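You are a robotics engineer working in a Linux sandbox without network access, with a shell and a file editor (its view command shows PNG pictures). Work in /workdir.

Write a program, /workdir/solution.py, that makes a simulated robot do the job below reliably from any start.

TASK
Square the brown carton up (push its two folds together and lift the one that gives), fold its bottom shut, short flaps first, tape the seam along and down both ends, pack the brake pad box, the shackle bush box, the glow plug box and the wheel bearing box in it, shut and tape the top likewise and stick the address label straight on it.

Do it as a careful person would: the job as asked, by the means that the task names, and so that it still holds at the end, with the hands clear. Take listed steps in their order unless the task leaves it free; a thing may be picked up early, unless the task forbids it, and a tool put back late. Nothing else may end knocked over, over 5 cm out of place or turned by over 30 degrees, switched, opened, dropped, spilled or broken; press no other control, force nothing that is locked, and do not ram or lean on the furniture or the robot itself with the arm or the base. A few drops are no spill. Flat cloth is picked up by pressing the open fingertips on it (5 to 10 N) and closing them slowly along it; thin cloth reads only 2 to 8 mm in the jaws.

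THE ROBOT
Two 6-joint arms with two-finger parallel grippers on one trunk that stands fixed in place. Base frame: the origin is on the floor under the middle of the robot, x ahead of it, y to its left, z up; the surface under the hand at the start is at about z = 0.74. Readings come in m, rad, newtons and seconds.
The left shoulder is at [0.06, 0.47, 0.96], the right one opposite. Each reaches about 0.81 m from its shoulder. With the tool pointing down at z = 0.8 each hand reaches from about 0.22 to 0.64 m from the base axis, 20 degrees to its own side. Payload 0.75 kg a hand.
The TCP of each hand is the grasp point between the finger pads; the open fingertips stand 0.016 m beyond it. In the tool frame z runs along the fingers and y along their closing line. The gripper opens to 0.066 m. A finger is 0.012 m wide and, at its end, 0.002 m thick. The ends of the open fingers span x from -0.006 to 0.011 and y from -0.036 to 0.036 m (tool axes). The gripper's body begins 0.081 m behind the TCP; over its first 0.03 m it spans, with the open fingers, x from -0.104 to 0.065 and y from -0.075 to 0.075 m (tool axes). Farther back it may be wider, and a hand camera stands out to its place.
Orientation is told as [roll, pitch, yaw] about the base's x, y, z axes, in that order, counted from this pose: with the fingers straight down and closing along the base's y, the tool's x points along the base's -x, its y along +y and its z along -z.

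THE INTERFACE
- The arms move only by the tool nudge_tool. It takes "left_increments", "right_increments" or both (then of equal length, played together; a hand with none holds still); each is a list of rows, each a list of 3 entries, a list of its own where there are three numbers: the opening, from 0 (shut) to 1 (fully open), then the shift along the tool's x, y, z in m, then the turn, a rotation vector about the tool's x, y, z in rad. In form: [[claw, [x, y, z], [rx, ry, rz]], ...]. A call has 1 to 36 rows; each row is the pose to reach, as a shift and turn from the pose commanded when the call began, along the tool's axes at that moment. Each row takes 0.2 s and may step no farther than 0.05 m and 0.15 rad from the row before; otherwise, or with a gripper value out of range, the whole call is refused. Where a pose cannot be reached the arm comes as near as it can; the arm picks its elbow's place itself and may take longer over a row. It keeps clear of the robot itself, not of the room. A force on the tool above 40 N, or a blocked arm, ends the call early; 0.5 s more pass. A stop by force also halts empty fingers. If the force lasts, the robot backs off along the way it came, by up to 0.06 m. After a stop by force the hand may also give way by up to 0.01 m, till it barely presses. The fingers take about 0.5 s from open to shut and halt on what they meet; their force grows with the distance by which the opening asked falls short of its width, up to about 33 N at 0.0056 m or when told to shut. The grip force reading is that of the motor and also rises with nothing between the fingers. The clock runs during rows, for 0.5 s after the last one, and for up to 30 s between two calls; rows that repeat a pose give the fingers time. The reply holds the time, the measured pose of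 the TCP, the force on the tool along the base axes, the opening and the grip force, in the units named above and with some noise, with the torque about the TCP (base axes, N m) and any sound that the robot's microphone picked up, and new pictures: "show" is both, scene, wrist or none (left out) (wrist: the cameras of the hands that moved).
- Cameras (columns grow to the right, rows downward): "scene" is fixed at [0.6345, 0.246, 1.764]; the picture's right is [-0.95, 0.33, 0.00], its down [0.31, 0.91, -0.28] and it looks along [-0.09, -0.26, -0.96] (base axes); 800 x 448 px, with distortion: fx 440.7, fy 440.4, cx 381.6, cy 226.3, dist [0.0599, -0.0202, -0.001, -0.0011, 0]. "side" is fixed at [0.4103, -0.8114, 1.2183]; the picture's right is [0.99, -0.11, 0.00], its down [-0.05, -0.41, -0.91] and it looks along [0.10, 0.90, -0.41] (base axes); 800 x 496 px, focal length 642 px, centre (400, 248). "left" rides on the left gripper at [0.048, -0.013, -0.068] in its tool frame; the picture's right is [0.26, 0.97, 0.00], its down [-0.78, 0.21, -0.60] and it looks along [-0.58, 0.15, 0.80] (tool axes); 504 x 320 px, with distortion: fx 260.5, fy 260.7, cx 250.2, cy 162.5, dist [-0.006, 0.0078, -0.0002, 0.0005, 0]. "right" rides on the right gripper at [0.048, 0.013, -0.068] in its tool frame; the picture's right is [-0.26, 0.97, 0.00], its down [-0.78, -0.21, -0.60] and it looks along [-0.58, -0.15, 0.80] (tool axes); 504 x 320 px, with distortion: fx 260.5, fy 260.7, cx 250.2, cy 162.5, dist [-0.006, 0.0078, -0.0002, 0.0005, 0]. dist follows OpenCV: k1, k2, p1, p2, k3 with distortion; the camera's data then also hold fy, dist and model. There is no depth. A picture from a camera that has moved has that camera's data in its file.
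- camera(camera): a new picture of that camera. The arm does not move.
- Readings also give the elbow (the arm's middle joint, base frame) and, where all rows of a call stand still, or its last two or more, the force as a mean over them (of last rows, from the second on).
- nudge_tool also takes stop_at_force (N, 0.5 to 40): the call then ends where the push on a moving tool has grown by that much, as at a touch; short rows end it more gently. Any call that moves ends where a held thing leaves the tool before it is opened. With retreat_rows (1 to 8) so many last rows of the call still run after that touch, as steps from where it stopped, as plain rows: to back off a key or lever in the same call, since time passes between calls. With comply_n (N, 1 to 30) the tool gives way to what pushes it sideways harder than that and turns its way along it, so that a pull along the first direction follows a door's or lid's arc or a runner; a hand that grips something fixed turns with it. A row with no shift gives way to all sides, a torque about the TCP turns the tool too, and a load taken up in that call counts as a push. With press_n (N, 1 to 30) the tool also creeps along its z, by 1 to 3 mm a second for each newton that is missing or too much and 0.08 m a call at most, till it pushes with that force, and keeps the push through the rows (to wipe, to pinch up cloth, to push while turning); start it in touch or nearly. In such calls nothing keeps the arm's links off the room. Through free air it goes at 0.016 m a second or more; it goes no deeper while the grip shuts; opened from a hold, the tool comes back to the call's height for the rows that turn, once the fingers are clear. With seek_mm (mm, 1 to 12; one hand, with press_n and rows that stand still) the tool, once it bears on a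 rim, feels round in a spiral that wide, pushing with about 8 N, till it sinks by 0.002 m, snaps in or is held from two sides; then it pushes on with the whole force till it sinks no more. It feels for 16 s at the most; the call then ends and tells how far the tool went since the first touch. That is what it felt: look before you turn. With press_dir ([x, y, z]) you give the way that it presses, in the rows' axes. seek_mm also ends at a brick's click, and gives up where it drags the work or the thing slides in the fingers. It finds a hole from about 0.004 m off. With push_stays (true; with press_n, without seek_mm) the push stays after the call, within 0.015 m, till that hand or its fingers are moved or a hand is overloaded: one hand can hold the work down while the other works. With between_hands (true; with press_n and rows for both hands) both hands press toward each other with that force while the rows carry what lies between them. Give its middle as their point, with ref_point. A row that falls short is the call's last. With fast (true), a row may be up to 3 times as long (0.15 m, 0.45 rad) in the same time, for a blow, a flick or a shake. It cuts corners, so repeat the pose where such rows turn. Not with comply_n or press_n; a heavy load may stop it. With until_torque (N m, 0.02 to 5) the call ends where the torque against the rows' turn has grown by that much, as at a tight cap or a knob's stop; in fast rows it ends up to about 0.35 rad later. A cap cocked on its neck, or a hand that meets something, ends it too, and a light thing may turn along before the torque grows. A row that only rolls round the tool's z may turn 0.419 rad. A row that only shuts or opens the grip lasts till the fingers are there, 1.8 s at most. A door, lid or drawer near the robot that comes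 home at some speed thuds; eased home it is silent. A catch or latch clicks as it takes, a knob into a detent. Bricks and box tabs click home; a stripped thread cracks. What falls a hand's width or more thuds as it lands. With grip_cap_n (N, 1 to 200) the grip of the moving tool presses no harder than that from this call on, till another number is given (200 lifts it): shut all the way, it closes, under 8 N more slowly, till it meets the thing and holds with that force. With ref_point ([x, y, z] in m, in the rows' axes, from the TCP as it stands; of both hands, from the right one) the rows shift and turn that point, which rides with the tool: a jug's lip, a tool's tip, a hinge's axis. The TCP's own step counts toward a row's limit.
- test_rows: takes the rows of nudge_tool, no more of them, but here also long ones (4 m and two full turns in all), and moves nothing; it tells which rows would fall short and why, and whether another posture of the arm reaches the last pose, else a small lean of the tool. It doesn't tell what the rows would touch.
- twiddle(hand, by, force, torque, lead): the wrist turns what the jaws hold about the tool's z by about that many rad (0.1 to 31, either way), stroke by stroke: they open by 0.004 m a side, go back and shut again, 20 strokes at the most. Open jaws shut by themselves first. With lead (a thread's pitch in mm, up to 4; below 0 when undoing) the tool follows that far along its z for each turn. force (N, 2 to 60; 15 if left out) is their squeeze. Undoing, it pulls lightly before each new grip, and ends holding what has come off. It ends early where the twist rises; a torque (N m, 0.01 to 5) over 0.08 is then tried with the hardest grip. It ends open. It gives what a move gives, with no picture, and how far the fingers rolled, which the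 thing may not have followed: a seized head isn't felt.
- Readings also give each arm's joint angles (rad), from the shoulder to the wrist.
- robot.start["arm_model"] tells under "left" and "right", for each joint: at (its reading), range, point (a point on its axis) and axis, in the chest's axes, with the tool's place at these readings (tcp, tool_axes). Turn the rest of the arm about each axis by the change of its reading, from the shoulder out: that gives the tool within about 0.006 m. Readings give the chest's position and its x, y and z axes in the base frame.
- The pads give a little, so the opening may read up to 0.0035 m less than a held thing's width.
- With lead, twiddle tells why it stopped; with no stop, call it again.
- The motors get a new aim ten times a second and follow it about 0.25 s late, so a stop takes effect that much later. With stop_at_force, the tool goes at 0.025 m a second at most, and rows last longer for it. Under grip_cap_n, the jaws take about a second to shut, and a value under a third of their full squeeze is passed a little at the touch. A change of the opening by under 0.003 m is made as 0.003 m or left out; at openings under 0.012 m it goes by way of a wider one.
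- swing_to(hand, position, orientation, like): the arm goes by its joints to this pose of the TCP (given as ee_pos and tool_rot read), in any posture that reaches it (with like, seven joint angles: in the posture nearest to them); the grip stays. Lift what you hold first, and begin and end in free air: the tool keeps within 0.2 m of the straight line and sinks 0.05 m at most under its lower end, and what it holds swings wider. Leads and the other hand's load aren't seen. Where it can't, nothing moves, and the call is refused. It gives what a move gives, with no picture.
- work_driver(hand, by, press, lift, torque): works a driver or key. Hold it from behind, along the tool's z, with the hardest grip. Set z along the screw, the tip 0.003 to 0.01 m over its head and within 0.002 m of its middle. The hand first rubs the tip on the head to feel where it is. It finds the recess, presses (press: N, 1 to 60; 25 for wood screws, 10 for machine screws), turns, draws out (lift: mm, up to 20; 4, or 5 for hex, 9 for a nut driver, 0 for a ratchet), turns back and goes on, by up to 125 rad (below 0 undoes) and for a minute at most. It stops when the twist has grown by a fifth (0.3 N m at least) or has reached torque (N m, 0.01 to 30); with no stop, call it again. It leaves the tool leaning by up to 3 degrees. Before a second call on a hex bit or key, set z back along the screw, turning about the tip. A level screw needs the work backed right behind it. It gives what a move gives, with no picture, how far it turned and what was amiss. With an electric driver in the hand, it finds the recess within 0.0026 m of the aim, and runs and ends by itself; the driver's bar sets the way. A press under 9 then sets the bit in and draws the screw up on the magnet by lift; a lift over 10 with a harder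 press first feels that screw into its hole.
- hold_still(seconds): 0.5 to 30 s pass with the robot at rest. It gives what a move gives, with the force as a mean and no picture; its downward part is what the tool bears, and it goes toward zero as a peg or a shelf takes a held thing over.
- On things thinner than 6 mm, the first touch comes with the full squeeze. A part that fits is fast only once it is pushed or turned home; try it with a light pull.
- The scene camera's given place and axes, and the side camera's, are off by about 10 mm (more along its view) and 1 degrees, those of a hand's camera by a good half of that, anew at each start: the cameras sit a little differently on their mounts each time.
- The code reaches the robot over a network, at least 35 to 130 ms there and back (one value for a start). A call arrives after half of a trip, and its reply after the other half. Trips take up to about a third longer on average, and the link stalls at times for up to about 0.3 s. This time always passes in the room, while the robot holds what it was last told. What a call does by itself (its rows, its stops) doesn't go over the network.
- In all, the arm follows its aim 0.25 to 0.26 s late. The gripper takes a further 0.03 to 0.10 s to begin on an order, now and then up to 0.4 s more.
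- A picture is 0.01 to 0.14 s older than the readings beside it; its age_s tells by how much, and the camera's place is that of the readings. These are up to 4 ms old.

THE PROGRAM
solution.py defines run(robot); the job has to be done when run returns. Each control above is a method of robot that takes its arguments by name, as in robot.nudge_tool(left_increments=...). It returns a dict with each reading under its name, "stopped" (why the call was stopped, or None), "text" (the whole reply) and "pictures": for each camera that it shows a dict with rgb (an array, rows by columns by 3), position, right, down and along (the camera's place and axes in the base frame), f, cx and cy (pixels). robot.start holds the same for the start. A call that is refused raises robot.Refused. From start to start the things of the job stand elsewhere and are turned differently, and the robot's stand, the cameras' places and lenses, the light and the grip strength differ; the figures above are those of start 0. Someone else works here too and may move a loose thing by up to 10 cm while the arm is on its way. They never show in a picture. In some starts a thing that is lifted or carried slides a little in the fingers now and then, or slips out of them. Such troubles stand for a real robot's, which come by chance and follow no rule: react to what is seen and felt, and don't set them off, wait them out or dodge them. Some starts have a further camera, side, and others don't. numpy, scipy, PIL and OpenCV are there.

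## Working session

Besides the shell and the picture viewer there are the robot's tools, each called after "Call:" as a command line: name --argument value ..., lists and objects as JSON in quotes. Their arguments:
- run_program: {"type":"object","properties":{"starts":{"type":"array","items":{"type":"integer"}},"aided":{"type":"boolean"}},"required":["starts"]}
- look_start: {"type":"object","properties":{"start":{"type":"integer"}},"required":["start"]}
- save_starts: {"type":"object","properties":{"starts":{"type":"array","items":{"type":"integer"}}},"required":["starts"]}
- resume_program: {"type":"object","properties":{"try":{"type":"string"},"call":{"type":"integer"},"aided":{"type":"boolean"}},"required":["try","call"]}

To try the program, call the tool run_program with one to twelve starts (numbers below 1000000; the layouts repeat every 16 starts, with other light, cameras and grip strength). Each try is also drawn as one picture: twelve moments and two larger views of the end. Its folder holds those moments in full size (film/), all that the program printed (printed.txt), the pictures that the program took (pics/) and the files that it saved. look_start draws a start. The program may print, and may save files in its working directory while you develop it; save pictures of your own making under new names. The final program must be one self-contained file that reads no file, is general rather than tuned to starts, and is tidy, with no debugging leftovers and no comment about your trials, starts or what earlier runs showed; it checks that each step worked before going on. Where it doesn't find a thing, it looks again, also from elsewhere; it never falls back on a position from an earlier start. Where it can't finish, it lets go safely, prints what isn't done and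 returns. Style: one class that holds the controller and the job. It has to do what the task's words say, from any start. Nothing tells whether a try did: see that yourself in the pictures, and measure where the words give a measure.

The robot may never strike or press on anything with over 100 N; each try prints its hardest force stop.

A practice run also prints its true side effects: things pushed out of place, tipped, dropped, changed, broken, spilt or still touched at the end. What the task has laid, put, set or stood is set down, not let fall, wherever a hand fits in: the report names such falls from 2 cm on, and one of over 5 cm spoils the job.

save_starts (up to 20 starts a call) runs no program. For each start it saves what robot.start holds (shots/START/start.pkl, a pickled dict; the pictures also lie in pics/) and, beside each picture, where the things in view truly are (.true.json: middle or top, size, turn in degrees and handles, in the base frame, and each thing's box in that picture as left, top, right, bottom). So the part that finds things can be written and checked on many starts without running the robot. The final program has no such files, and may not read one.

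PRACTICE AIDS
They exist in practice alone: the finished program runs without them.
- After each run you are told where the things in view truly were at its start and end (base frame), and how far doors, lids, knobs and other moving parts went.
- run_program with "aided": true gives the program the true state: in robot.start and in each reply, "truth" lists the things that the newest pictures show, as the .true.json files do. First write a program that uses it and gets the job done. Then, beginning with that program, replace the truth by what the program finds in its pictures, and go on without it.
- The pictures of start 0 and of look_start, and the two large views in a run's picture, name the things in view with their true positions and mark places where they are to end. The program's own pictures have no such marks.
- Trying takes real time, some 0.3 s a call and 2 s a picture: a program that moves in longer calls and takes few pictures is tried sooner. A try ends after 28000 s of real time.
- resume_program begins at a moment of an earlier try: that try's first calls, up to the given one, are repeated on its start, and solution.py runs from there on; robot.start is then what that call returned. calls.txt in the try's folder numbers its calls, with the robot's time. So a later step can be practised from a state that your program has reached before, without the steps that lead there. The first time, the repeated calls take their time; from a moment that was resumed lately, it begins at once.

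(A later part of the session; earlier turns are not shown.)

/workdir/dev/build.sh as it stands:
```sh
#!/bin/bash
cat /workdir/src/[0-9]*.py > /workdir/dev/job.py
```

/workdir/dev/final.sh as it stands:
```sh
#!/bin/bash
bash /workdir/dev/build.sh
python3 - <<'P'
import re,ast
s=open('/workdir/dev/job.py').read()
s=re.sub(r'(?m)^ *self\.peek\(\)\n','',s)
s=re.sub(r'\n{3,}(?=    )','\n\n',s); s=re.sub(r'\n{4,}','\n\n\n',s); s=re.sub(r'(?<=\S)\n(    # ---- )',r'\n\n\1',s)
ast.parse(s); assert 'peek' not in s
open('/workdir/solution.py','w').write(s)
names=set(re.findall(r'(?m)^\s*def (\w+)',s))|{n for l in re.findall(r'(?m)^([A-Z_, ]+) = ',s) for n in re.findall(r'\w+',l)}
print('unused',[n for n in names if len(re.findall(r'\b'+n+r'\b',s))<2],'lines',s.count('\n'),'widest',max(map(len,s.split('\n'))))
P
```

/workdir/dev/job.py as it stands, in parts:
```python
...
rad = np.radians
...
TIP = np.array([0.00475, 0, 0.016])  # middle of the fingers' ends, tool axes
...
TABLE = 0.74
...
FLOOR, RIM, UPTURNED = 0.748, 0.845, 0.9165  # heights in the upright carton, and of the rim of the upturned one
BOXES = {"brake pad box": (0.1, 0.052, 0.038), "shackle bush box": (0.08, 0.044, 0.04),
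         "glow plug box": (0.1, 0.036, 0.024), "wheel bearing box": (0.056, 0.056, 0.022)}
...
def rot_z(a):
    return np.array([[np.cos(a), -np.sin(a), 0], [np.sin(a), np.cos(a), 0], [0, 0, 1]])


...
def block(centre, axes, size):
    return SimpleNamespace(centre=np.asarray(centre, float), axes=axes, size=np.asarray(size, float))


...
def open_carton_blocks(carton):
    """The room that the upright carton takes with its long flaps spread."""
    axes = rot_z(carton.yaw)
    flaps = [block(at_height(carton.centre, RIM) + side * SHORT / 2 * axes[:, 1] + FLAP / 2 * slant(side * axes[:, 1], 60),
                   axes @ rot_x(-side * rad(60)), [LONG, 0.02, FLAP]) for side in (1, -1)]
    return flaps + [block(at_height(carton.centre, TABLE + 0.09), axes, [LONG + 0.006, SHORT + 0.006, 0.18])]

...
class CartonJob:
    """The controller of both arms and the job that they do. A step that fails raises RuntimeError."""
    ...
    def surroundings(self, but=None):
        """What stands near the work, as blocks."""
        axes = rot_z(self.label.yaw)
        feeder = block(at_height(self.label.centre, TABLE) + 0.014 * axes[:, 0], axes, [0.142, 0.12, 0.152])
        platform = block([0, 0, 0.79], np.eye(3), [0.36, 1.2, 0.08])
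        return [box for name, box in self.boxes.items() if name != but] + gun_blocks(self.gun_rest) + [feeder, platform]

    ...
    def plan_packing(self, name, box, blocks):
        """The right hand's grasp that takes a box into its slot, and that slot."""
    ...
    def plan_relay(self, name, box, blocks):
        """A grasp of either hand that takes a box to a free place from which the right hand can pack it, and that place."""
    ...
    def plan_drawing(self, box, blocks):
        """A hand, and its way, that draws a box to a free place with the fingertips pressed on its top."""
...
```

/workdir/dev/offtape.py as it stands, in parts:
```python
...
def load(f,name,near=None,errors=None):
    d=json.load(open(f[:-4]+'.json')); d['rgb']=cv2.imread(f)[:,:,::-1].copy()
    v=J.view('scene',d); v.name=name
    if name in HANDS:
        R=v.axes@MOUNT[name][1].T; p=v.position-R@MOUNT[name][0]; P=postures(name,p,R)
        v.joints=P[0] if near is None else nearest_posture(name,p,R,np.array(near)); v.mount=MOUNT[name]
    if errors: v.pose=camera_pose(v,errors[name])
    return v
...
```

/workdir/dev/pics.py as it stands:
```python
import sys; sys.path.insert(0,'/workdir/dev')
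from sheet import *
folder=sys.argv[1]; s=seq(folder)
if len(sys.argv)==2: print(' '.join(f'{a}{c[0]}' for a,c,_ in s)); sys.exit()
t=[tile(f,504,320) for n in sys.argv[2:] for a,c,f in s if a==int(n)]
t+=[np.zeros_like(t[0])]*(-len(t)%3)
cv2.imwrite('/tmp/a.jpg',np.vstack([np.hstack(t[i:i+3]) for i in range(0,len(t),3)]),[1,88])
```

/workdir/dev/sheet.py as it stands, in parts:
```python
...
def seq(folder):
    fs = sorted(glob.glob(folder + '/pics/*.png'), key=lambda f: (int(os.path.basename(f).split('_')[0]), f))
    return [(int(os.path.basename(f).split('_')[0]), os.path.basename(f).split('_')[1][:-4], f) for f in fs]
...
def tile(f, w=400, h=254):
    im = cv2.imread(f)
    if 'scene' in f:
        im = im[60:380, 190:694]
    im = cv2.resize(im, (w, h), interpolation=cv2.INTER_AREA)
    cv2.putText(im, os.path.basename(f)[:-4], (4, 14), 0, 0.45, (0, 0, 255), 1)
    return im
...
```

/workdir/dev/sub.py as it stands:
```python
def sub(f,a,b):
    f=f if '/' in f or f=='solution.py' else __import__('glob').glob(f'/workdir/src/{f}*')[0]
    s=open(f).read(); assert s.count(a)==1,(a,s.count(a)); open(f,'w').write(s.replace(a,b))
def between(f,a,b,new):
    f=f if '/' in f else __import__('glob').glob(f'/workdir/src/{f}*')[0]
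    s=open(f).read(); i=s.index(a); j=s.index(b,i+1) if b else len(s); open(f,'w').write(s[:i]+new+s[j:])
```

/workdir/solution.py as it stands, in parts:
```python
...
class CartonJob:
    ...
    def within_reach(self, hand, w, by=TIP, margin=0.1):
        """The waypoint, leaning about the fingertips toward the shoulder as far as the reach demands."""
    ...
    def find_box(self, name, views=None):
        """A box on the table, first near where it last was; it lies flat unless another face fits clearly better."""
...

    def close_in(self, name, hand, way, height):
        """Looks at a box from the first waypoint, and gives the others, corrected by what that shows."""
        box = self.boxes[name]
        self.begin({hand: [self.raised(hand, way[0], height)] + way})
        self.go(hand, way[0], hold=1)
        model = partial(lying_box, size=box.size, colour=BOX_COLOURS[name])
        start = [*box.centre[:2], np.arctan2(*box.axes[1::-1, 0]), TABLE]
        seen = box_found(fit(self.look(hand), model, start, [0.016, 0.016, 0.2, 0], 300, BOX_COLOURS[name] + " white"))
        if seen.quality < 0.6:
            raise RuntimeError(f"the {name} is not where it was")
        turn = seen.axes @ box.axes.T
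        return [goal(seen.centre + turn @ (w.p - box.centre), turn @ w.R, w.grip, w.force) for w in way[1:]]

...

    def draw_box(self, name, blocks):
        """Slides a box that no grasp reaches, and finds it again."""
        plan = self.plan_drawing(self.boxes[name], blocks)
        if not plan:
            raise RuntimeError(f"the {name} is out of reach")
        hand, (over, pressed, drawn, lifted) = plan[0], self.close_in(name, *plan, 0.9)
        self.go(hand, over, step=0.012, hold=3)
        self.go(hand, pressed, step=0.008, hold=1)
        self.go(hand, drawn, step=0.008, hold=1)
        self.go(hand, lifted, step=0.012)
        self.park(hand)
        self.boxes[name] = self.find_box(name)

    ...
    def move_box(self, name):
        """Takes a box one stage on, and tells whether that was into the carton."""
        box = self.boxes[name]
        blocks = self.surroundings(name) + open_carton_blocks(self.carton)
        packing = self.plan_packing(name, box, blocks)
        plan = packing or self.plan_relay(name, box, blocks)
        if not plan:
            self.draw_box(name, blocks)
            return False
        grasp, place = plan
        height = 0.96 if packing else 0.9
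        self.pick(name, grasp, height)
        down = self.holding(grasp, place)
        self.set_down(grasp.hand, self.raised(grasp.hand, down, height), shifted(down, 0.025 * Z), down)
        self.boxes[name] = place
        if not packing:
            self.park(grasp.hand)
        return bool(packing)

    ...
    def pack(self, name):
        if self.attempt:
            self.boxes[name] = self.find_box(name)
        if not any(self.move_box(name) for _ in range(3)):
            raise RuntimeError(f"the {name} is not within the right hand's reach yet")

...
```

```bash
cd /workdir; cat > dev/reach2.py <<'P'
import sys,pickle,time; sys.path.insert(0,'/workdir/dev')
from job import *
NS=SimpleNamespace
st=pickle.load(open('/workdir/shots/1/start.pkl','rb'))
J=CartonJob(NS(start=st)); J.edge=0.256
J.label=NS(centre=np.array([0.423,0.222,0.815]),yaw=rad(-2))
J.gun_rest=NS(centre=np.array([0.38,-0.44,TABLE]),yaw=0,handle=np.array([0.38,-0.44,0.77]),axes=np.eye(3))
J.carton=NS(centre=np.array([0.375,-0.239,TABLE]),yaw=0,rim=RIM,row=np.r_[0.375,-0.239,0,rad([90,0,-54,0,-54])],flaps={'long':(-54,-54),'short':(0,0)})
def B(n,x,y,yaw): s=np.array(BOXES[n+' box']); return block([x,y,TABLE+s[2]/2],rot_z(rad(yaw)),s)
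J.boxes={'shackle bush box':B('shackle bush',.633,.146,-6),'glow plug box':B('glow plug',.431,.067,-54),'wheel bearing box':B('wheel bearing',.556,.057,138)}
name='brake pad box'
blocks=J.surroundings(name)+open_carton_blocks(J.carton)
for x,y,yaw in ((0.362,0.199,-94),(0.355,0.22,-91),(0.35,0.17,-80)):
    box=B('brake pad',x,y,yaw); t=time.time()
    p=J.plan_packing(name,box,blocks); r=p or J.plan_relay(name,box,blocks); t1=time.time()-t
    d=None if r else J.plan_drawing(box,blocks)
    print(x,y,yaw,'P' if p else 'R' if r else 'D' if d else '-',t1,time.time()-t-t1,flush=True)
    if d:
        print(d[0],[(w.p+w.R@TIP).round(3) for w in d[1]],d[1][2].R.round(2))
        s=d[1][3].p-d[1][2].p
        box=B('brake pad',x+s[0],y+s[1],yaw); p=J.plan_packing(name,box,blocks); r=p or J.plan_relay(name,box,blocks); print('then',box.centre,'P' if p else 'R' if r else '-')
P
timeout 150 python3 dev/reach2.py; python3 dev/pics.py runs/151_start9025 279 282 289 287 292 302
```

```text
0.362 0.199 -94 D 15.807360172271729 3.292656421661377
left [array([0.359, 0.193, 0.868]), array([0.35 , 0.197, 0.805]), array([0.35 , 0.197, 0.78 ]), array([0.292, 0.252, 0.78 ]), array([0.292, 0.252, 0.83 ])] [[ 0.91 -0.39  0.16]
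 [-0.39 -0.92 -0.07]
 [ 0.17 -0.   -0.98]]
then [0.30368523 0.25376667 0.759     ] R
0.355 0.22 -91 D 15.280280590057373 0.9340147972106934
left [array([0.284, 0.218, 0.829]), array([0.358, 0.217, 0.805]), array([0.358, 0.217, 0.78 ]), array([0.306, 0.156, 0.78 ]), array([0.306, 0.156, 0.83 ])] [[-0.77  0.    0.64]
 [ 0.    1.   -0.  ]
 [-0.64  0.   -0.77]]
then [0.30327826 0.15896835 0.759     ] R
0.35 0.17 -80 R 0.9888501167297363 9.298324584960938e-06
```

View /tmp/a.jpg

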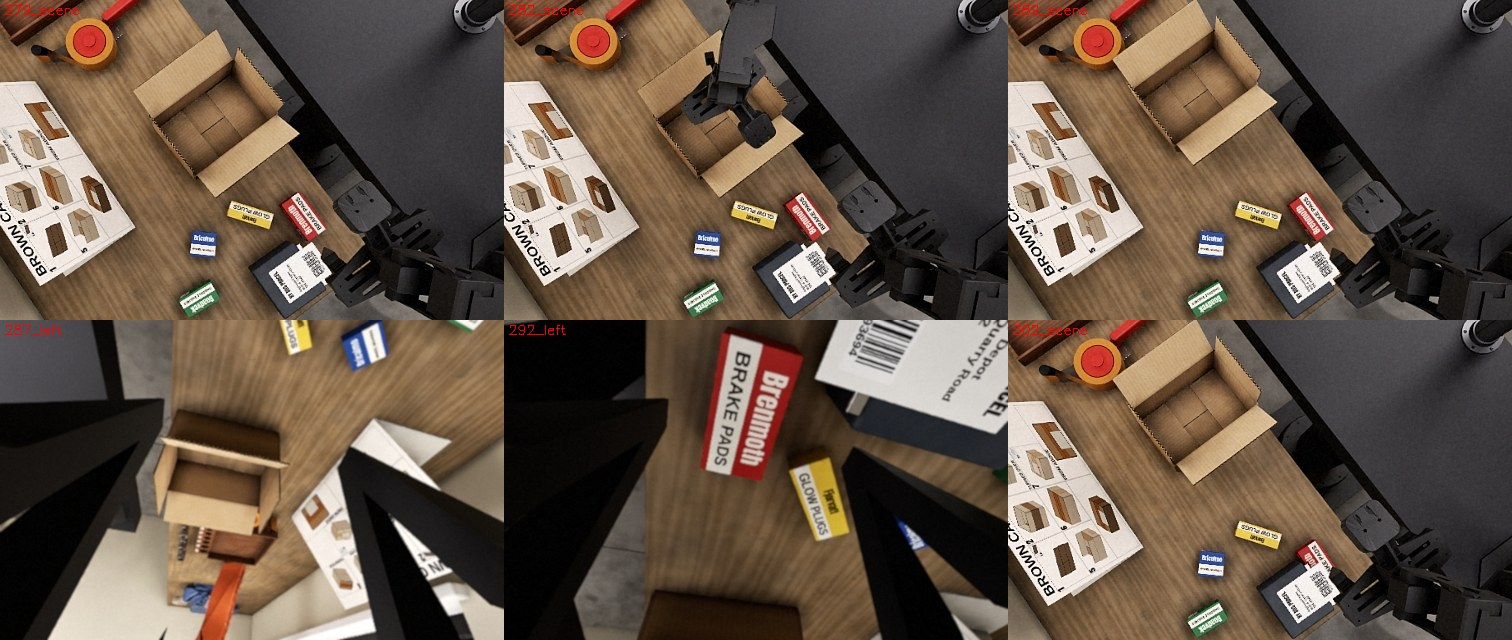

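```bash
cd /workdir; bash dev/final.sh; cp solution.py dev/final_v152.py; diff dev/final_v151.py solution.py
```

```text
unused ['__init__'] lines 1912 widest 149
683a684
>         self.label_out = False  # pinched, so that it sticks to the left hand's lower finger
1486,1489c1487,1491
<         reach = [self.clamp(carton.centre, height, carton.yaw, 0, 40, gap, 0)
<                  for height, gap in ((0.953, 0.05), (0.856, 0.02), (0.856, 0.004))]
<         slide = [self.clamp(carton.centre, 0.856, carton.yaw, 0, 40, 0, 6), self.clamp(place, 0.856, yaw, 0, 40, 0, 6),
<                  self.clamp(place, 0.856, yaw, 0, 40, 0.008, 0)]
---
>         def both(centre, yaw, height, gap, push):
>             return [self.within_reach(h, w, margin=0.02) for h, w in zip(HANDS, self.clamp(centre, height, yaw, 0, 40, gap, push))]
> 
>         reach = [both(carton.centre, carton.yaw, height, gap, 0) for height, gap in ((0.953, 0.05), (0.856, 0.02), (0.856, 0.004))]
>         slide = [both(carton.centre, carton.yaw, 0.856, 0, 6), both(place, yaw, 0.856, 0, 6), both(place, yaw, 0.856, 0.008, 0)]
1643c1645
<         top, table = box.centre + (box.size[2] / 2 + 0.002) * Z, block([0.5, 0, TABLE - 0.05], np.eye(3), [2, 2, 0.1])
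---
>         table = block([0.5, 0, TABLE - 0.05], np.eye(3), [2, 2, 0.1])
1645c1647,1648
<         for veer, hand in product((0, 30, -30, 60, -60, 90, -90, 135, -135, 180), HANDS):
---
>         for along, across, veer, hand in product((0, 0.28, -0.28), (0, 0.28, -0.28), (0, 30, -30, 60, -60, 90, -90, 135, -135, 180), HANDS):
>             top = box.centre + box.axes @ (box.size * [along, across, 0.5]) + 0.002 * Z
1736c1739,1742
<         self.go("left", lower_tip(0.02, 0.03, 0), lower_tip(0.04, 0.07, 0), lower_tip(0.05, 0.16, 0), step=0.008)
---
>         self.label_out = True
>         with suppress(RuntimeError):  # a label that slips in the jaws still sticks to the finger
>             self.go("left", lower_tip(0.02, 0.03, 0), lower_tip(0.04, 0.07, 0), lower_tip(0.05, 0.16, 0), step=0.008)
>         self.go("left", lower_tip(0.05, 0.16, 0), step=0.008)
1756a1763
>             self.label_out = False
1829,1831c1836,1839
<         self.begin({"left": [watching(self.label.centre, Y, 0, 0.28)]}, hold=1)
<         self.label = self.find_label()
<         self.take_label(self.label)
---
>         if not self.label_out:
>             self.begin({"left": [watching(self.label.centre, Y, 0, 0.28)]}, hold=1)
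>             self.label = self.find_label()
>             self.take_label(self.label)
```

Call:
run_program --starts '[9005,9025,9040,9051]'

```text
start 9005: the program ran to its end; ended at 1084 s after 509 calls; force stops 0; side effects: none; picture: runs/152_start9005/film.png
truly, at the start (base frame, m): brown carton middle [0.384, -0.106, 0.742], turned -81.0 degrees; brake pad box middle [0.354, 0.115, 0.759], turned 11.0 degrees; brown carton inside top [0.34, -0.112, 0.818], turned -81.0 degrees; shackle bush box middle [0.56, 0.237, 0.76], turned -19.0 degrees; glow plug box middle [0.675, 0.184, 0.752], turned -95.0 degrees; wheel bearing box middle [0.476, 0.106, 0.751], turned -146.0 degrees; address label middle [0.328, 0.272, 0.815], turned -111.0 degrees; label feeder middle [0.352, 0.262, 0.777], turned -111.0 degrees; brown carton left bottom flap middle [0.295, -0.084, 0.748], turned to 0.0 degrees (shut 90.0, open 0.0); brown carton front bottom flap middle [0.296, -0.119, 0.742], turned to 0.0 degrees (shut 90.0, open 0.0); brown carton left wall middle [0.379, -0.071, 0.748], turned to 2.0 degrees (shut 90.0, open 0.0); brown carton back bottom flap middle [0.319, -0.267, 0.751], turned to 0.0 degrees (shut 90.0, open 0.0); brown carton back wall middle [0.407, -0.254, 0.751], turned to 178.0 degrees (shut 90.0, open 0.0); brown carton left top flap middle [0.463, -0.058, 0.748], turned to 0.0 degrees (shut 90.0, open 0.0); brown carton front top flap middle [0.472, -0.092, 0.742], turned to 0.0 degrees (shut 90.0, open 0.0); brown carton right bottom flap middle [0.328, -0.301, 0.744], turned to -0.0 degrees (shut 90.0, open 0.0)
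truly, at the end (base frame, m): brown carton middle [0.369, -0.215, 0.792], turned 162.0 degrees; brake pad box middle [0.363, -0.137, 0.765], turned 74.0 degrees; brown carton inside top [0.392, -0.142, 0.748], turned 162.0 degrees; shackle bush box middle [0.413, -0.151, 0.766], turned 75.0 degrees; glow plug box middle [0.39, -0.144, 0.796], turned -105.0 degrees; wheel bearing box middle [0.388, -0.146, 0.819], turned -106.0 degrees; address label middle [0.4, -0.108, 0.845], turned -107.0 degrees; brown carton front top flap middle [0.38, -0.179, 0.843], turned to 90.2 degrees (shut 90.0, open 0.0); label feeder middle [0.352, 0.262, 0.777], turned -111.0 degrees; brown carton back top flap middle [0.398, -0.104, 0.843], turned to 90.3 degrees (shut 90.0, open 0.0); red tape gun middle [0.456, -0.438, 0.769], turned -6.0 degrees; brown carton right top flap middle [0.319, -0.118, 0.839], turned to 90.0 degrees (shut 90.0, open 0.0); seventeen millimetre socket middle [0.317, -0.529, 0.76], turned -90.0 degrees; brown carton left top flap middle [0.459, -0.165, 0.839], turned to 90.1 degrees (shut 90.0, open 0.0); brown carton back wall middle [0.409, -0.067, 0.792], turned to 92.3 degrees (shut 90.0, open 0.0); fifteen millimetre socket middle [0.317, -0.585, 0.76], turned -90.0 degrees
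truly, parts that move: brown carton left bottom flap turns from 90 (shut) to 0 (open) degrees: 0 at the start, 0 to 163.5 on the way, 89.7 at the end; brown carton front bottom flap turns from 90 (shut) to 0 (open) degrees: 0 at the start, 0 to 90.3 on the way, 90 at the end; brown carton left wall turns from 90 (shut) to 0 (open) degrees: 2 at the start, 2 to 135 on the way, 87.7 at the end; brown carton back bottom flap turns from 90 (shut) to 0 (open) degrees: 0 at the start, -1.9 to 90.3 on the way, 90 at the end; brown carton back wall turns from 90 (shut) to 0 (open) degrees: 178 at the start, 45 to 178 on the way, 92.3 at the end; brown carton left top flap turns from 90 (shut) to 0 (open) degrees: 0 at the start, 0 to 164.3 on the way, 90.1 at the end; brown carton front top flap turns from 90 (shut) to 0 (open) degrees: 0 at the start, -105.2 to 90.3 on the way, 90.2 at the end; brown carton right bottom flap turns from 90 (shut) to 0 (open) degrees: -0 at the start, -0 to 158.7 on the way, 89.7 at the end
The carton is packed, taped and labelled.

start 9025: the program ran to its end; ended at 1112 s after 514 calls; force stops 0; side effects: none; picture: runs/152_start9025/film.png
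truly, at the start (base frame, m): brown carton middle [0.373, -0.148, 0.742], turned -61.0 degrees; brake pad box middle [0.337, 0.139, 0.759], turned -90.0 degrees; brown carton inside top [0.334, -0.169, 0.818], turned -61.0 degrees; shackle bush box middle [0.633, 0.146, 0.76], turned -6.0 degrees; glow plug box middle [0.43, 0.067, 0.752], turned -54.0 degrees; wheel bearing box middle [0.556, 0.057, 0.751], turned 138.0 degrees; address label middle [0.423, 0.222, 0.815], turned -92.0 degrees; label feeder middle [0.449, 0.221, 0.777], turned -92.0 degrees; brown carton back bottom flap middle [0.367, -0.322, 0.751], turned to 0.0 degrees (shut 90.0, open 0.0); brown carton front bottom flap middle [0.295, -0.191, 0.742], turned to 0.0 degrees (shut 90.0, open 0.0); brown carton back wall middle [0.445, -0.279, 0.751], turned to 178.0 degrees (shut 90.0, open 0.0); brown carton left bottom flap middle [0.281, -0.158, 0.748], turned to 0.0 degrees (shut 90.0, open 0.0); brown carton left wall middle [0.356, -0.117, 0.748], turned to 2.0 degrees (shut 90.0, open 0.0); brown carton right bottom flap middle [0.387, -0.351, 0.744], turned to -0.0 degrees (shut 90.0, open 0.0); brown carton left top flap middle [0.43, -0.076, 0.748], turned to 0.0 degrees (shut 90.0, open 0.0); brown carton right wall middle [0.462, -0.31, 0.744], turned to 2.0 degrees (shut 90.0, open 0.0)
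truly, at the end (base frame, m): brown carton middle [0.367, -0.216, 0.792], turned 165.0 degrees; brake pad box middle [0.361, -0.136, 0.765], turned 75.0 degrees; brown carton inside top [0.387, -0.142, 0.748], turned 165.0 degrees; shackle bush box middle [0.411, -0.148, 0.766], turned -105.0 degrees; glow plug box middle [0.386, -0.141, 0.796], turned 75.0 degrees; wheel bearing box middle [0.385, -0.144, 0.819], turned -15.0 degrees; address label middle [0.393, -0.108, 0.845], turned -104.0 degrees; brown carton front top flap middle [0.377, -0.179, 0.843], turned to 90.2 degrees (shut 90.0, open 0.0); label feeder middle [0.449, 0.221, 0.777], turned -92.0 degrees; brown carton back top flap middle [0.396, -0.104, 0.843], turned to 90.3 degrees (shut 90.0, open 0.0); red tape gun middle [0.457, -0.481, 0.769], turned 3.0 degrees; brown carton left top flap middle [0.458, -0.161, 0.839], turned to 90.0 degrees (shut 90.0, open 0.0); brown carton right top flap middle [0.315, -0.122, 0.839], turned to 90.0 degrees (shut 90.0, open 0.0); brown carton back wall middle [0.406, -0.067, 0.792], turned to 90.5 degrees (shut 90.0, open 0.0); seventeen millimetre socket middle [0.317, -0.579, 0.76], turned -90.0 degrees; brown carton left wall middle [0.495, -0.171, 0.792], turned to 89.5 degrees (shut 90.0, open 0.0)
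truly, parts that move: brown carton back bottom flap turns from 90 (shut) to 0 (open) degrees: 0 at the start, -2.1 to 90.4 on the way, 90 at the end; brown carton front bottom flap turns from 90 (shut) to 0 (open) degrees: 0 at the start, 0 to 90.4 on the way, 90 at the end; brown carton back wall turns from 90 (shut) to 0 (open) degrees: 178 at the start, 45 to 178 on the way, 90.5 at the end; brown carton left bottom flap turns from 90 (shut) to 0 (open) degrees: 0 at the start, 0 to 158.4 on the way, 89.7 at the end; brown carton left wall turns from 90 (shut) to 0 (open) degrees: 2 at the start, 2 to 135 on the way, 89.5 at the end; brown carton right bottom flap turns from 90 (shut) to 0 (open) degrees: -0 at the start, -0 to 160.9 on the way, 89.7 at the end; brown carton left top flap turns from 90 (shut) to 0 (open) degrees: 0 at the start, -0.2 to 161.5 on the way, 90 at the end; brown carton right wall turns from 90 (shut) to 0 (open) degrees: 2 at the start, 2 to 135 on the way, 89.5 at the end
The carton is packed, taped and labelled.

start 9040: the program ran to its end; ended at 979 s after 453 calls; force stops 0; side effects: bush box was dropped, not set down; shackle bush box was let fall 13 cm into its place; picture: runs/152_start9040/film.png
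truly, at the start (base frame, m): brown carton middle [0.443, -0.035, 0.742], turned -93.0 degrees; brake pad box middle [0.378, 0.154, 0.759], turned -174.0 degrees; brown carton inside top [0.398, -0.033, 0.818], turned -93.0 degrees; shackle bush box middle [0.668, 0.313, 0.76], turned -154.0 degrees; glow plug box middle [0.472, 0.165, 0.752], turned -85.0 degrees; wheel bearing box middle [0.551, 0.189, 0.751], turned 22.0 degrees; address label middle [0.443, 0.309, 0.815], turned -83.0 degrees; label feeder middle [0.469, 0.312, 0.777], turned -83.0 degrees; brown carton left bottom flap middle [0.36, 0.004, 0.748], turned to 0.0 degrees (shut 90.0, open 0.0); brown carton front bottom flap middle [0.354, -0.03, 0.742], turned to 0.0 degrees (shut 90.0, open 0.0); brown carton back bottom flap middle [0.346, -0.18, 0.751], turned to 0.0 degrees (shut 90.0, open 0.0); brown carton left wall middle [0.445, 0.0, 0.748], turned to 2.0 degrees (shut 90.0, open 0.0); brown carton right bottom flap middle [0.349, -0.215, 0.744], turned to -0.0 degrees (shut 90.0, open 0.0); brown carton back wall middle [0.435, -0.185, 0.751], turned to 178.0 degrees (shut 90.0, open 0.0); brown carton right wall middle [0.433, -0.22, 0.744], turned to 2.0 degrees (shut 90.0, open 0.0); brown carton left top flap middle [0.53, -0.004, 0.748], turned to 0.0 degrees (shut 90.0, open 0.0)
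truly, at the end (base frame, m): brown carton middle [0.394, -0.276, 0.792], turned 180.0 degrees; brake pad box middle [0.371, -0.201, 0.765], turned 91.0 degrees; brown carton inside top [0.394, -0.199, 0.748], turned 180.0 degrees; shackle bush box middle [0.617, 0.204, 0.768], turned -94.0 degrees; glow plug box middle [0.472, 0.165, 0.752], turned -85.0 degrees; wheel bearing box middle [0.55, 0.188, 0.751], turned 20.0 degrees; address label middle [0.443, 0.309, 0.815], turned -83.0 degrees; brown carton front top flap middle [0.394, -0.306, 0.866], turned to -53.7 degrees (shut 90.0, open 0.0); brown carton right top flap middle [0.286, -0.199, 0.877], turned to 1.1 degrees (shut 90.0, open 0.0); brown carton back top flap middle [0.401, -0.091, 0.865], turned to -54.3 degrees (shut 90.0, open 0.0); brown carton left top flap middle [0.509, -0.199, 0.877], turned to -0.0 degrees (shut 90.0, open 0.0); seventeen millimetre socket middle [0.367, -0.479, 0.76], turned -90.0 degrees; fifteen millimetre socket middle [0.367, -0.535, 0.76], turned -90.0 degrees; red tape gun middle [0.511, -0.389, 0.769], turned -2.0 degrees; label feeder middle [0.469, 0.312, 0.777], turned -83.0 degrees; brown carton right wall middle [0.285, -0.199, 0.792], turned to 92.4 degrees (shut 90.0, open 0.0)
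truly, parts that move: brown carton left bottom flap turns from 90 (shut) to 0 (open) degrees: 0 at the start, 0 to 162 on the way, 89.8 at the end; brown carton front bottom flap turns from 90 (shut) to 0 (open) degrees: 0 at the start, 0 to 90.3 on the way, 90.1 at the end; brown carton back bottom flap turns from 90 (shut) to 0 (open) degrees: 0 at the start, -3 to 90.3 on the way, 90.1 at the end; brown carton left wall turns from 90 (shut) to 0 (open) degrees: 2 at the start, 2 to 135 on the way, 92.4 at the end; brown carton right bottom flap turns from 90 (shut) to 0 (open) degrees: -0 at the start, -0 to 162 on the way, 89.8 at the end; brown carton back wall turns from 90 (shut) to 0 (open) degrees: 178 at the start, 45 to 178 on the way, 87.6 at the end; brown carton right wall turns from 90 (shut) to 0 (open) degrees: 2 at the start, 2 to 135 on the way, 92.4 at the end; brown carton left top flap turns from 90 (shut) to 0 (open) degrees: 0 at the start, 0 to 0 on the way, -0 at the end
pack the brake pad box: the brake pad box is not where it was
pack the shackle bush box: a move ended early: stopped in row 14 (left hand): the held thing left the tool; the commanded pose is now the measured one
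pack the shackle bush box: the shackle bush box is not where it was
pack the shackle bush box: the shackle bush box is not where it was
pack the shackle bush box: the shackle bush box is not to be seen
pack the shackle bush box: the left hand cannot reach [0.62 0.21 0.87]
pack the shackle bush box: the left hand cannot reach [0.62 0.21 0.87]
Not done: pack the shackle bush box, pack the glow plug box, pack the wheel bearing box, bring the carton back, fold the top's short flaps, fold the top's long flaps, tape the top, stick the label on

start 9051: the program ran to its end; ended at 1098 s after 515 calls; force stops 0; side effects: none; picture: runs/152_start9051/film.png
truly, at the start (base frame, m): brown carton middle [0.42, -0.2, 0.742], turned -121.0 degrees; brake pad box middle [0.254, 0.094, 0.759], turned 94.0 degrees; brown carton inside top [0.382, -0.177, 0.818], turned -121.0 degrees; shackle bush box middle [0.588, 0.167, 0.76], turned 123.0 degrees; glow plug box middle [0.345, 0.042, 0.752], turned 115.0 degrees; wheel bearing box middle [0.454, -0.005, 0.751], turned -84.0 degrees; address label middle [0.341, 0.179, 0.815], turned -85.0 degrees; label feeder middle [0.366, 0.181, 0.777], turned -85.0 degrees; brown carton back top flap middle [0.421, -0.374, 0.751], turned to 0.0 degrees (shut 90.0, open 0.0); brown carton back wall middle [0.344, -0.329, 0.751], turned to 178.0 degrees (shut 90.0, open 0.0); brown carton front top flap middle [0.497, -0.245, 0.742], turned to 0.0 degrees (shut 90.0, open 0.0); brown carton left bottom flap middle [0.365, -0.126, 0.748], turned to 0.0 degrees (shut 90.0, open 0.0); brown carton left top flap middle [0.511, -0.213, 0.748], turned to 0.0 degrees (shut 90.0, open 0.0); brown carton left wall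 middle [0.438, -0.17, 0.748], turned to 2.0 degrees (shut 90.0, open 0.0); brown carton front bottom flap middle [0.344, -0.155, 0.742], turned to 0.0 degrees (shut 90.0, open 0.0); brown carton back bottom flap middle [0.268, -0.284, 0.751], turned to 0.0 degrees (shut 90.0, open 0.0)
truly, at the end (base frame, m): brown carton middle [0.366, -0.234, 0.792], turned 166.0 degrees; brake pad box middle [0.363, -0.155, 0.765], turned 74.0 degrees; brown carton inside top [0.384, -0.16, 0.748], turned 166.0 degrees; shackle bush box middle [0.413, -0.171, 0.766], turned 75.0 degrees; glow plug box middle [0.389, -0.159, 0.796], turned 74.0 degrees; wheel bearing box middle [0.386, -0.162, 0.819], turned -106.0 degrees; address label middle [0.391, -0.127, 0.845], turned -105.0 degrees; label feeder middle [0.366, 0.181, 0.777], turned -85.0 degrees; brown carton front top flap middle [0.375, -0.197, 0.843], turned to 90.2 degrees (shut 90.0, open 0.0); red tape gun middle [0.406, -0.528, 0.769], turned 3.0 degrees; brown carton left top flap middle [0.459, -0.177, 0.839], turned to 90.0 degrees (shut 90.0, open 0.0); brown carton back top flap middle [0.4, -0.124, 0.843], turned to 90.3 degrees (shut 90.0, open 0.0); brown carton right top flap middle [0.315, -0.144, 0.839], turned to 90.0 degrees (shut 90.0, open 0.0); brown carton back wall middle [0.409, -0.087, 0.792], turned to 87.6 degrees (shut 90.0, open 0.0); brown carton left wall middle [0.496, -0.187, 0.792], turned to 92.4 degrees (shut 90.0, open 0.0); brown carton front bottom flap middle [0.375, -0.197, 0.742], turned to 90.0 degrees (shut 90.0, open 0.0)
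truly, parts that move: brown carton back top flap turns from 90 (shut) to 0 (open) degrees: 0 at the start, -105.4 to 90.3 on the way, 90.3 at the end; brown carton back wall turns from 90 (shut) to 0 (open) degrees: 178 at the start, 45 to 178 on the way, 87.6 at the end; brown carton front top flap turns from 90 (shut) to 0 (open) degrees: 0 at the start, -103.3 to 90.3 on the way, 90.2 at the end; brown carton left bottom flap turns from 90 (shut) to 0 (open) degrees: 0 at the start, 0 to 163.7 on the way, 89.7 at the end; brown carton left top flap turns from 90 (shut) to 0 (open) degrees: 0 at the start, 0 to 162.8 on the way, 90 at the end; brown carton left wall turns from 90 (shut) to 0 (open) degrees: 2 at the start, 2 to 135 on the way, 92.4 at the end; brown carton front bottom flap turns from 90 (shut) to 0 (open) degrees: 0 at the start, 0 to 90.3 on the way, 90 at the end; brown carton back bottom flap turns from 90 (shut) to 0 (open) degrees: 0 at the start, -1.8 to 90.3 on the way, 90 at the end
The carton is packed, taped and labelled.
```

```bash
cd /workdir; python3 dev/pics.py runs/152_start9040 | tr ' ' '\n' | tail -95 | tr '\n' ' '; python3 - <<'P'
import sys; sys.path.insert(0,'/workdir/dev')
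from sheet import *
s=seq('runs/152_start9040')
L=[(a,c,f) for a,c,f in s]
# left pictures that stand alone (close-in looks) and some scene pictures
alone=[i for i,(a,c,f) in enumerate(L) if c=='left' and (i+1==len(L) or L[i+1][0]!=a+1)]
print([L[i][0] for i in alone])
t=[]
for i in alone[-5:]:
    t.append(tile(L[i][2],504,320))
    nxt=[x for x in L[i:] if x[1]=='scene']
    if nxt: t.append(tile(nxt[0][2],504,320))
t+=[np.zeros_like(t[0])]*(-len(t)%3)
cv2.imwrite('/tmp/a.jpg',np.vstack([np.hstack(t[i:i+3]) for i in range(0,len(t),3)]),[1,88])
P
```

```text
197s 205l 206r 207s 209l 210r 211s 213r 214s 224l 226l 265l 266r 267s 269l 270r 271s 273l 274r 275s 278l 279r 280s 296l 297r 298s 301l 302r 303s 309l 310r 311s 313r 314s 319l 320r 321s 324l 330l 331r 332s 335l 350r 361l 362r 363s 366l 378l 379r 380s 382l 383s 387l 393l 394r 395s 397l 398s 401l 402r 403s 406l 407s 412l 419l 420r 421s 423l 424s 427l 428r 429s 432l 433s 440l 441r 442s 444l 445s 448l 449r 450s 455l 462l 463r 464s 466l 467s 470l 471r 472s 477l 484l 485r 486s [0, 18, 224, 226, 324, 335, 366, 387, 412, 455, 477]
```

View /tmp/a.jpg

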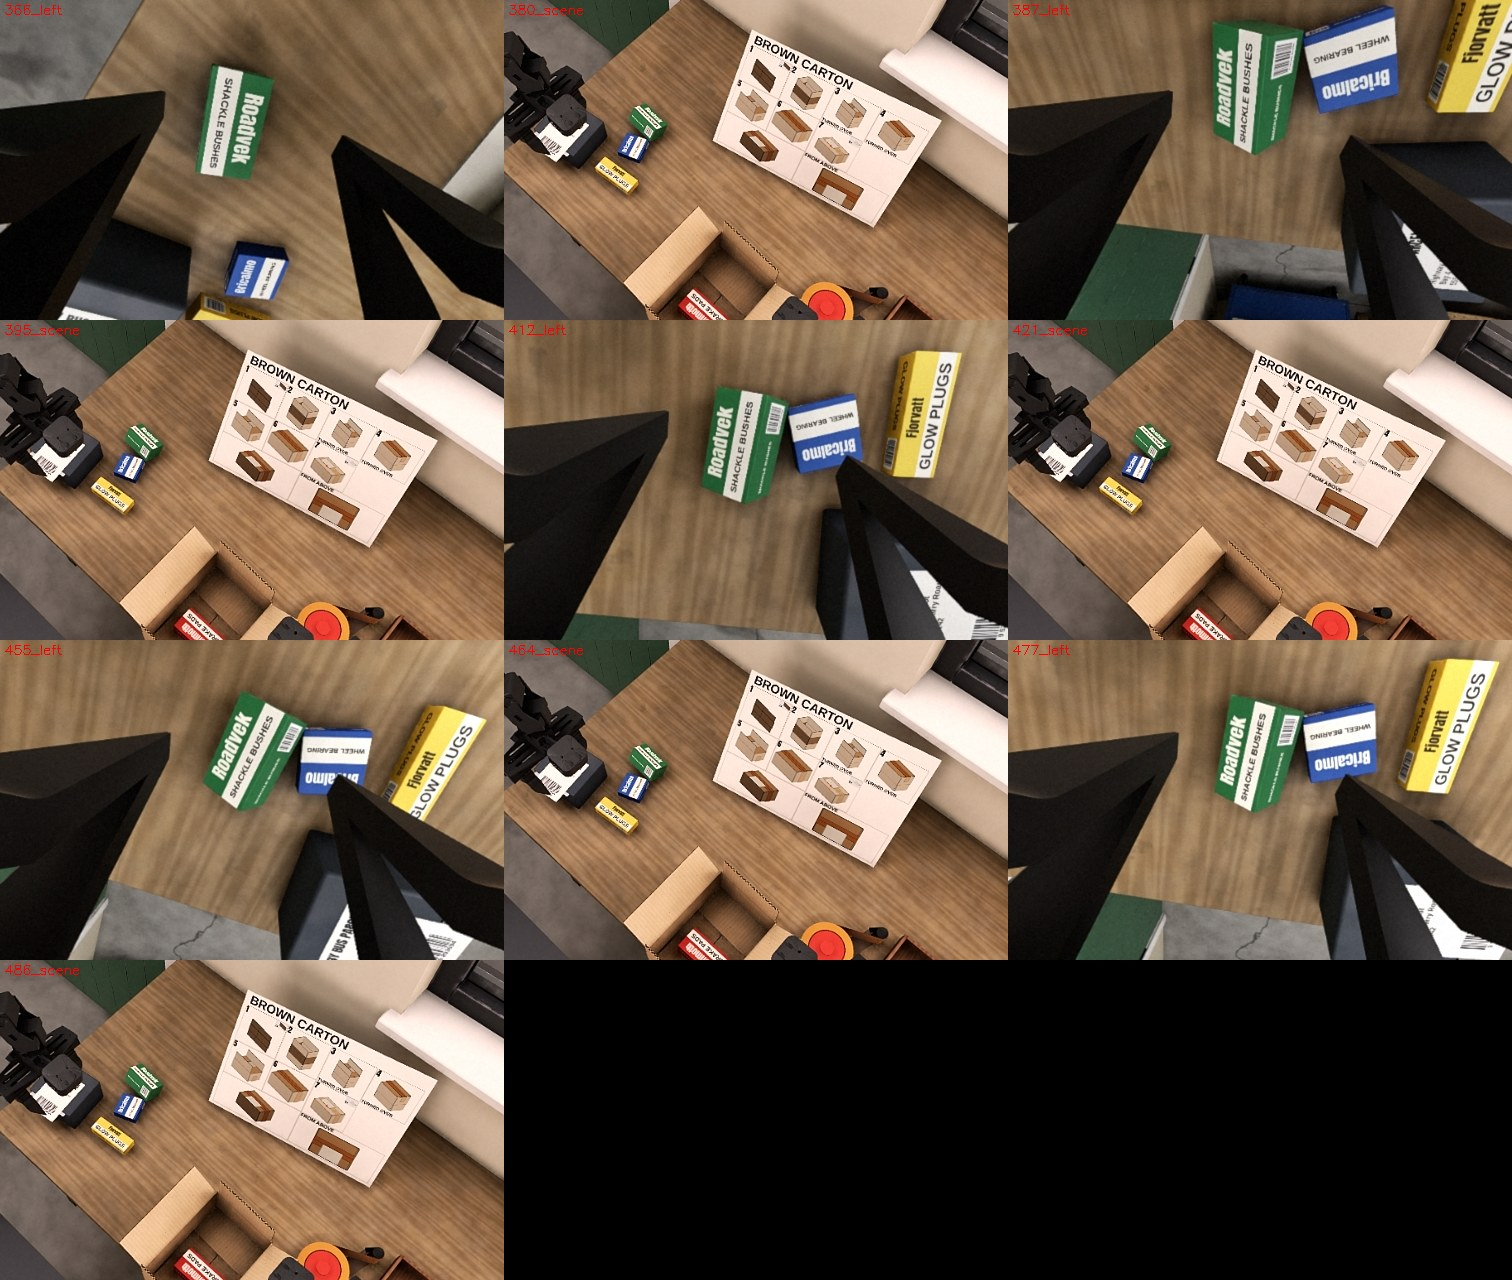

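```bash
cd /workdir; python3 - <<'P'
import sys; sys.path.insert(0,'dev')
from sub import *
sub('70','def close_in(self, name, hand, way, height):','def close_in(self, name, hand, way, height, sure=0.6):')
sub('70','        if seen.quality < 0.6:','        if seen.quality < sure:')
sub('70','''    def draw_box(self, name, blocks):
        """Slides a box that no grasp reaches, and finds it again."""
        plan = self.plan_drawing(self.boxes[name], blocks)
''','''    def draw_box(self, name):
        """Slides a box that cannot be grasped where it lies, and finds it again."""
        plan = self.plan_drawing(self.boxes[name], self.surroundings(name) + open_carton_blocks(self.carton))
''')
sub('70','''        hand, (over, pressed, drawn, lifted) = plan[0], self.close_in(name, *plan, 0.9)
''','''        hand, way = plan
        over, pressed, drawn, lifted = [self.within_reach(hand, w, margin=0.02) for w in self.close_in(name, hand, way, 0.9, 0.4)]
''')
sub('70','self.draw_box(name, blocks)','self.draw_box(name)')
sub('90','''        if self.attempt:
            self.boxes[name] = self.find_box(name)
''','''        """A box that stays where it is through a failed try may lean on another thing, and is drawn clear first."""
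        before = self.boxes[name].centre
        if self.attempt:
            self.boxes[name] = self.find_box(name)
        if self.attempt in (2, 4) and np.linalg.norm(self.boxes[name].centre - before) < 0.015:
            self.draw_box(name)
''')
P
bash dev/final.sh; cp solution.py dev/final_v153.py; diff dev/final_v152.py solution.py
cat > dev/mockdraw.py <<'P'
import sys,pickle,time; sys.path.insert(0,'/workdir')
from solution import *
NS=SimpleNamespace
st=pickle.load(open('/workdir/shots/0/start.pkl','rb'))
J=CartonJob(NS(start=st)); J.edge=0.3
J.label=NS(centre=np.array([0.443,0.309,0.815]),yaw=rad(7))
J.gun_rest=NS(centre=np.array([0.42,-0.39,TABLE]),yaw=0,handle=np.array([0.42,-0.39,0.77]),axes=np.eye(3))
J.carton=NS(centre=np.array([0.394,-0.199,TABLE]),yaw=0,rim=RIM,row=np.r_[0.394,-0.199,0,rad([90,0,-54,0,-54])],flaps={'long':(-54,-54),'short':(0,0)})
def B(n,x,y,yaw): s=np.array(BOXES[n+' box']); return block([x,y,TABLE+s[2]/2],rot_z(rad(yaw)),s)
J.boxes={'shackle bush box':B('shackle bush',.617,.204,-94),'glow plug box':B('glow plug',.472,.165,-85),'wheel bearing box':B('wheel bearing',.55,.188,20)}
J.find_box=lambda n:J.boxes[n]; J.close_in=lambda name,hand,way,height,sure=0.6:way[1:]
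J.go=lambda h,w,**o:print(h,(w.p+w.R@TIP).round(3),w.force,w.grip,round(J.plan(h,[w])[1],2)); J.park=lambda *h:None; J.move_box=lambda n:True
J.attempt=2; t=time.time(); J.pack('shackle bush box'); print(time.time()-t)
P
timeout 60 python3 dev/mockdraw.py; rm -rf __pycache__
```

```text
unused ['__init__'] lines 1917 widest 149
1630c1630
<     def close_in(self, name, hand, way, height):
---
>     def close_in(self, name, hand, way, height, sure=0.6):
1638c1638
<         if seen.quality < 0.6:
---
>         if seen.quality < sure:
1662,1664c1662,1664
<     def draw_box(self, name, blocks):
<         """Slides a box that no grasp reaches, and finds it again."""
<         plan = self.plan_drawing(self.boxes[name], blocks)
---
>     def draw_box(self, name):
>         """Slides a box that cannot be grasped where it lies, and finds it again."""
>         plan = self.plan_drawing(self.boxes[name], self.surroundings(name) + open_carton_blocks(self.carton))
1667c1667,1668
<         hand, (over, pressed, drawn, lifted) = plan[0], self.close_in(name, *plan, 0.9)
---
>         hand, way = plan
>         over, pressed, drawn, lifted = [self.within_reach(hand, w, margin=0.02) for w in self.close_in(name, hand, way, 0.9, 0.4)]
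1705c1706
<             self.draw_box(name, blocks)
---
>             self.draw_box(name)
1828a1830,1831
>         """A box that stays where it is through a failed try may lean on another thing, and is drawn clear first."""
>         before = self.boxes[name].centre
1830a1834,1835
>         if self.attempt in (2, 4) and np.linalg.norm(self.boxes[name].centre - before) < 0.015:
>             self.draw_box(name)
left [0.621 0.202 0.807] [0. 0. 0.] 0 0.17
left [0.621 0.202 0.782] [-0. -0. -7.] 0 0.14
left [0.614 0.282 0.782] [-0. -0. -7.] 0 0.31
left [0.614 0.282 0.832] [0. 0. 0.] 0 0.31
0.0447845458984375
```

```bash
cd /workdir; for d in runs/152_* runs/151_*; do echo $d $(ls -l --time-style=+%T $d/pics | awk 'NR>1{print $6}' | sort | sed -n '1p;$p' | tr '\n' ' ') $(stat -c %y $d/film.png | cut -c12-19); done; uptime
```

```text
runs/152_start9005 00:00:00 00:00:00 00:00:00
runs/152_start9025 00:00:00 00:00:00 00:00:00
runs/152_start9040 00:00:00 00:00:00 00:00:00
runs/152_start9051 00:00:00 00:00:00 00:00:00
runs/151_start9005 00:00:00 00:00:00 00:00:00
runs/151_start9010 00:00:00 00:00:00 00:00:00
runs/151_start9012 00:00:00 00:00:00 00:00:00
runs/151_start9020 00:00:00 00:00:00 00:00:00
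runs/151_start9025 00:00:00 00:00:00 00:00:00
runs/151_start9033 00:00:00 00:00:00 00:00:00
runs/151_start9034 00:00:00 00:00:00 00:00:00
runs/151_start9039 00:00:00 00:00:00 00:00:00
runs/151_start9040 00:00:00 00:00:00 00:00:00
runs/151_start9051 00:00:00 00:00:00 00:00:00
runs/151_start9054 00:00:00 00:00:00 00:00:00
runs/151_start9069 00:00:00 00:00:00 00:00:00
 17:56:32 up 22:19,  0 users,  load average: 0.00, 0.13, 0.29
```

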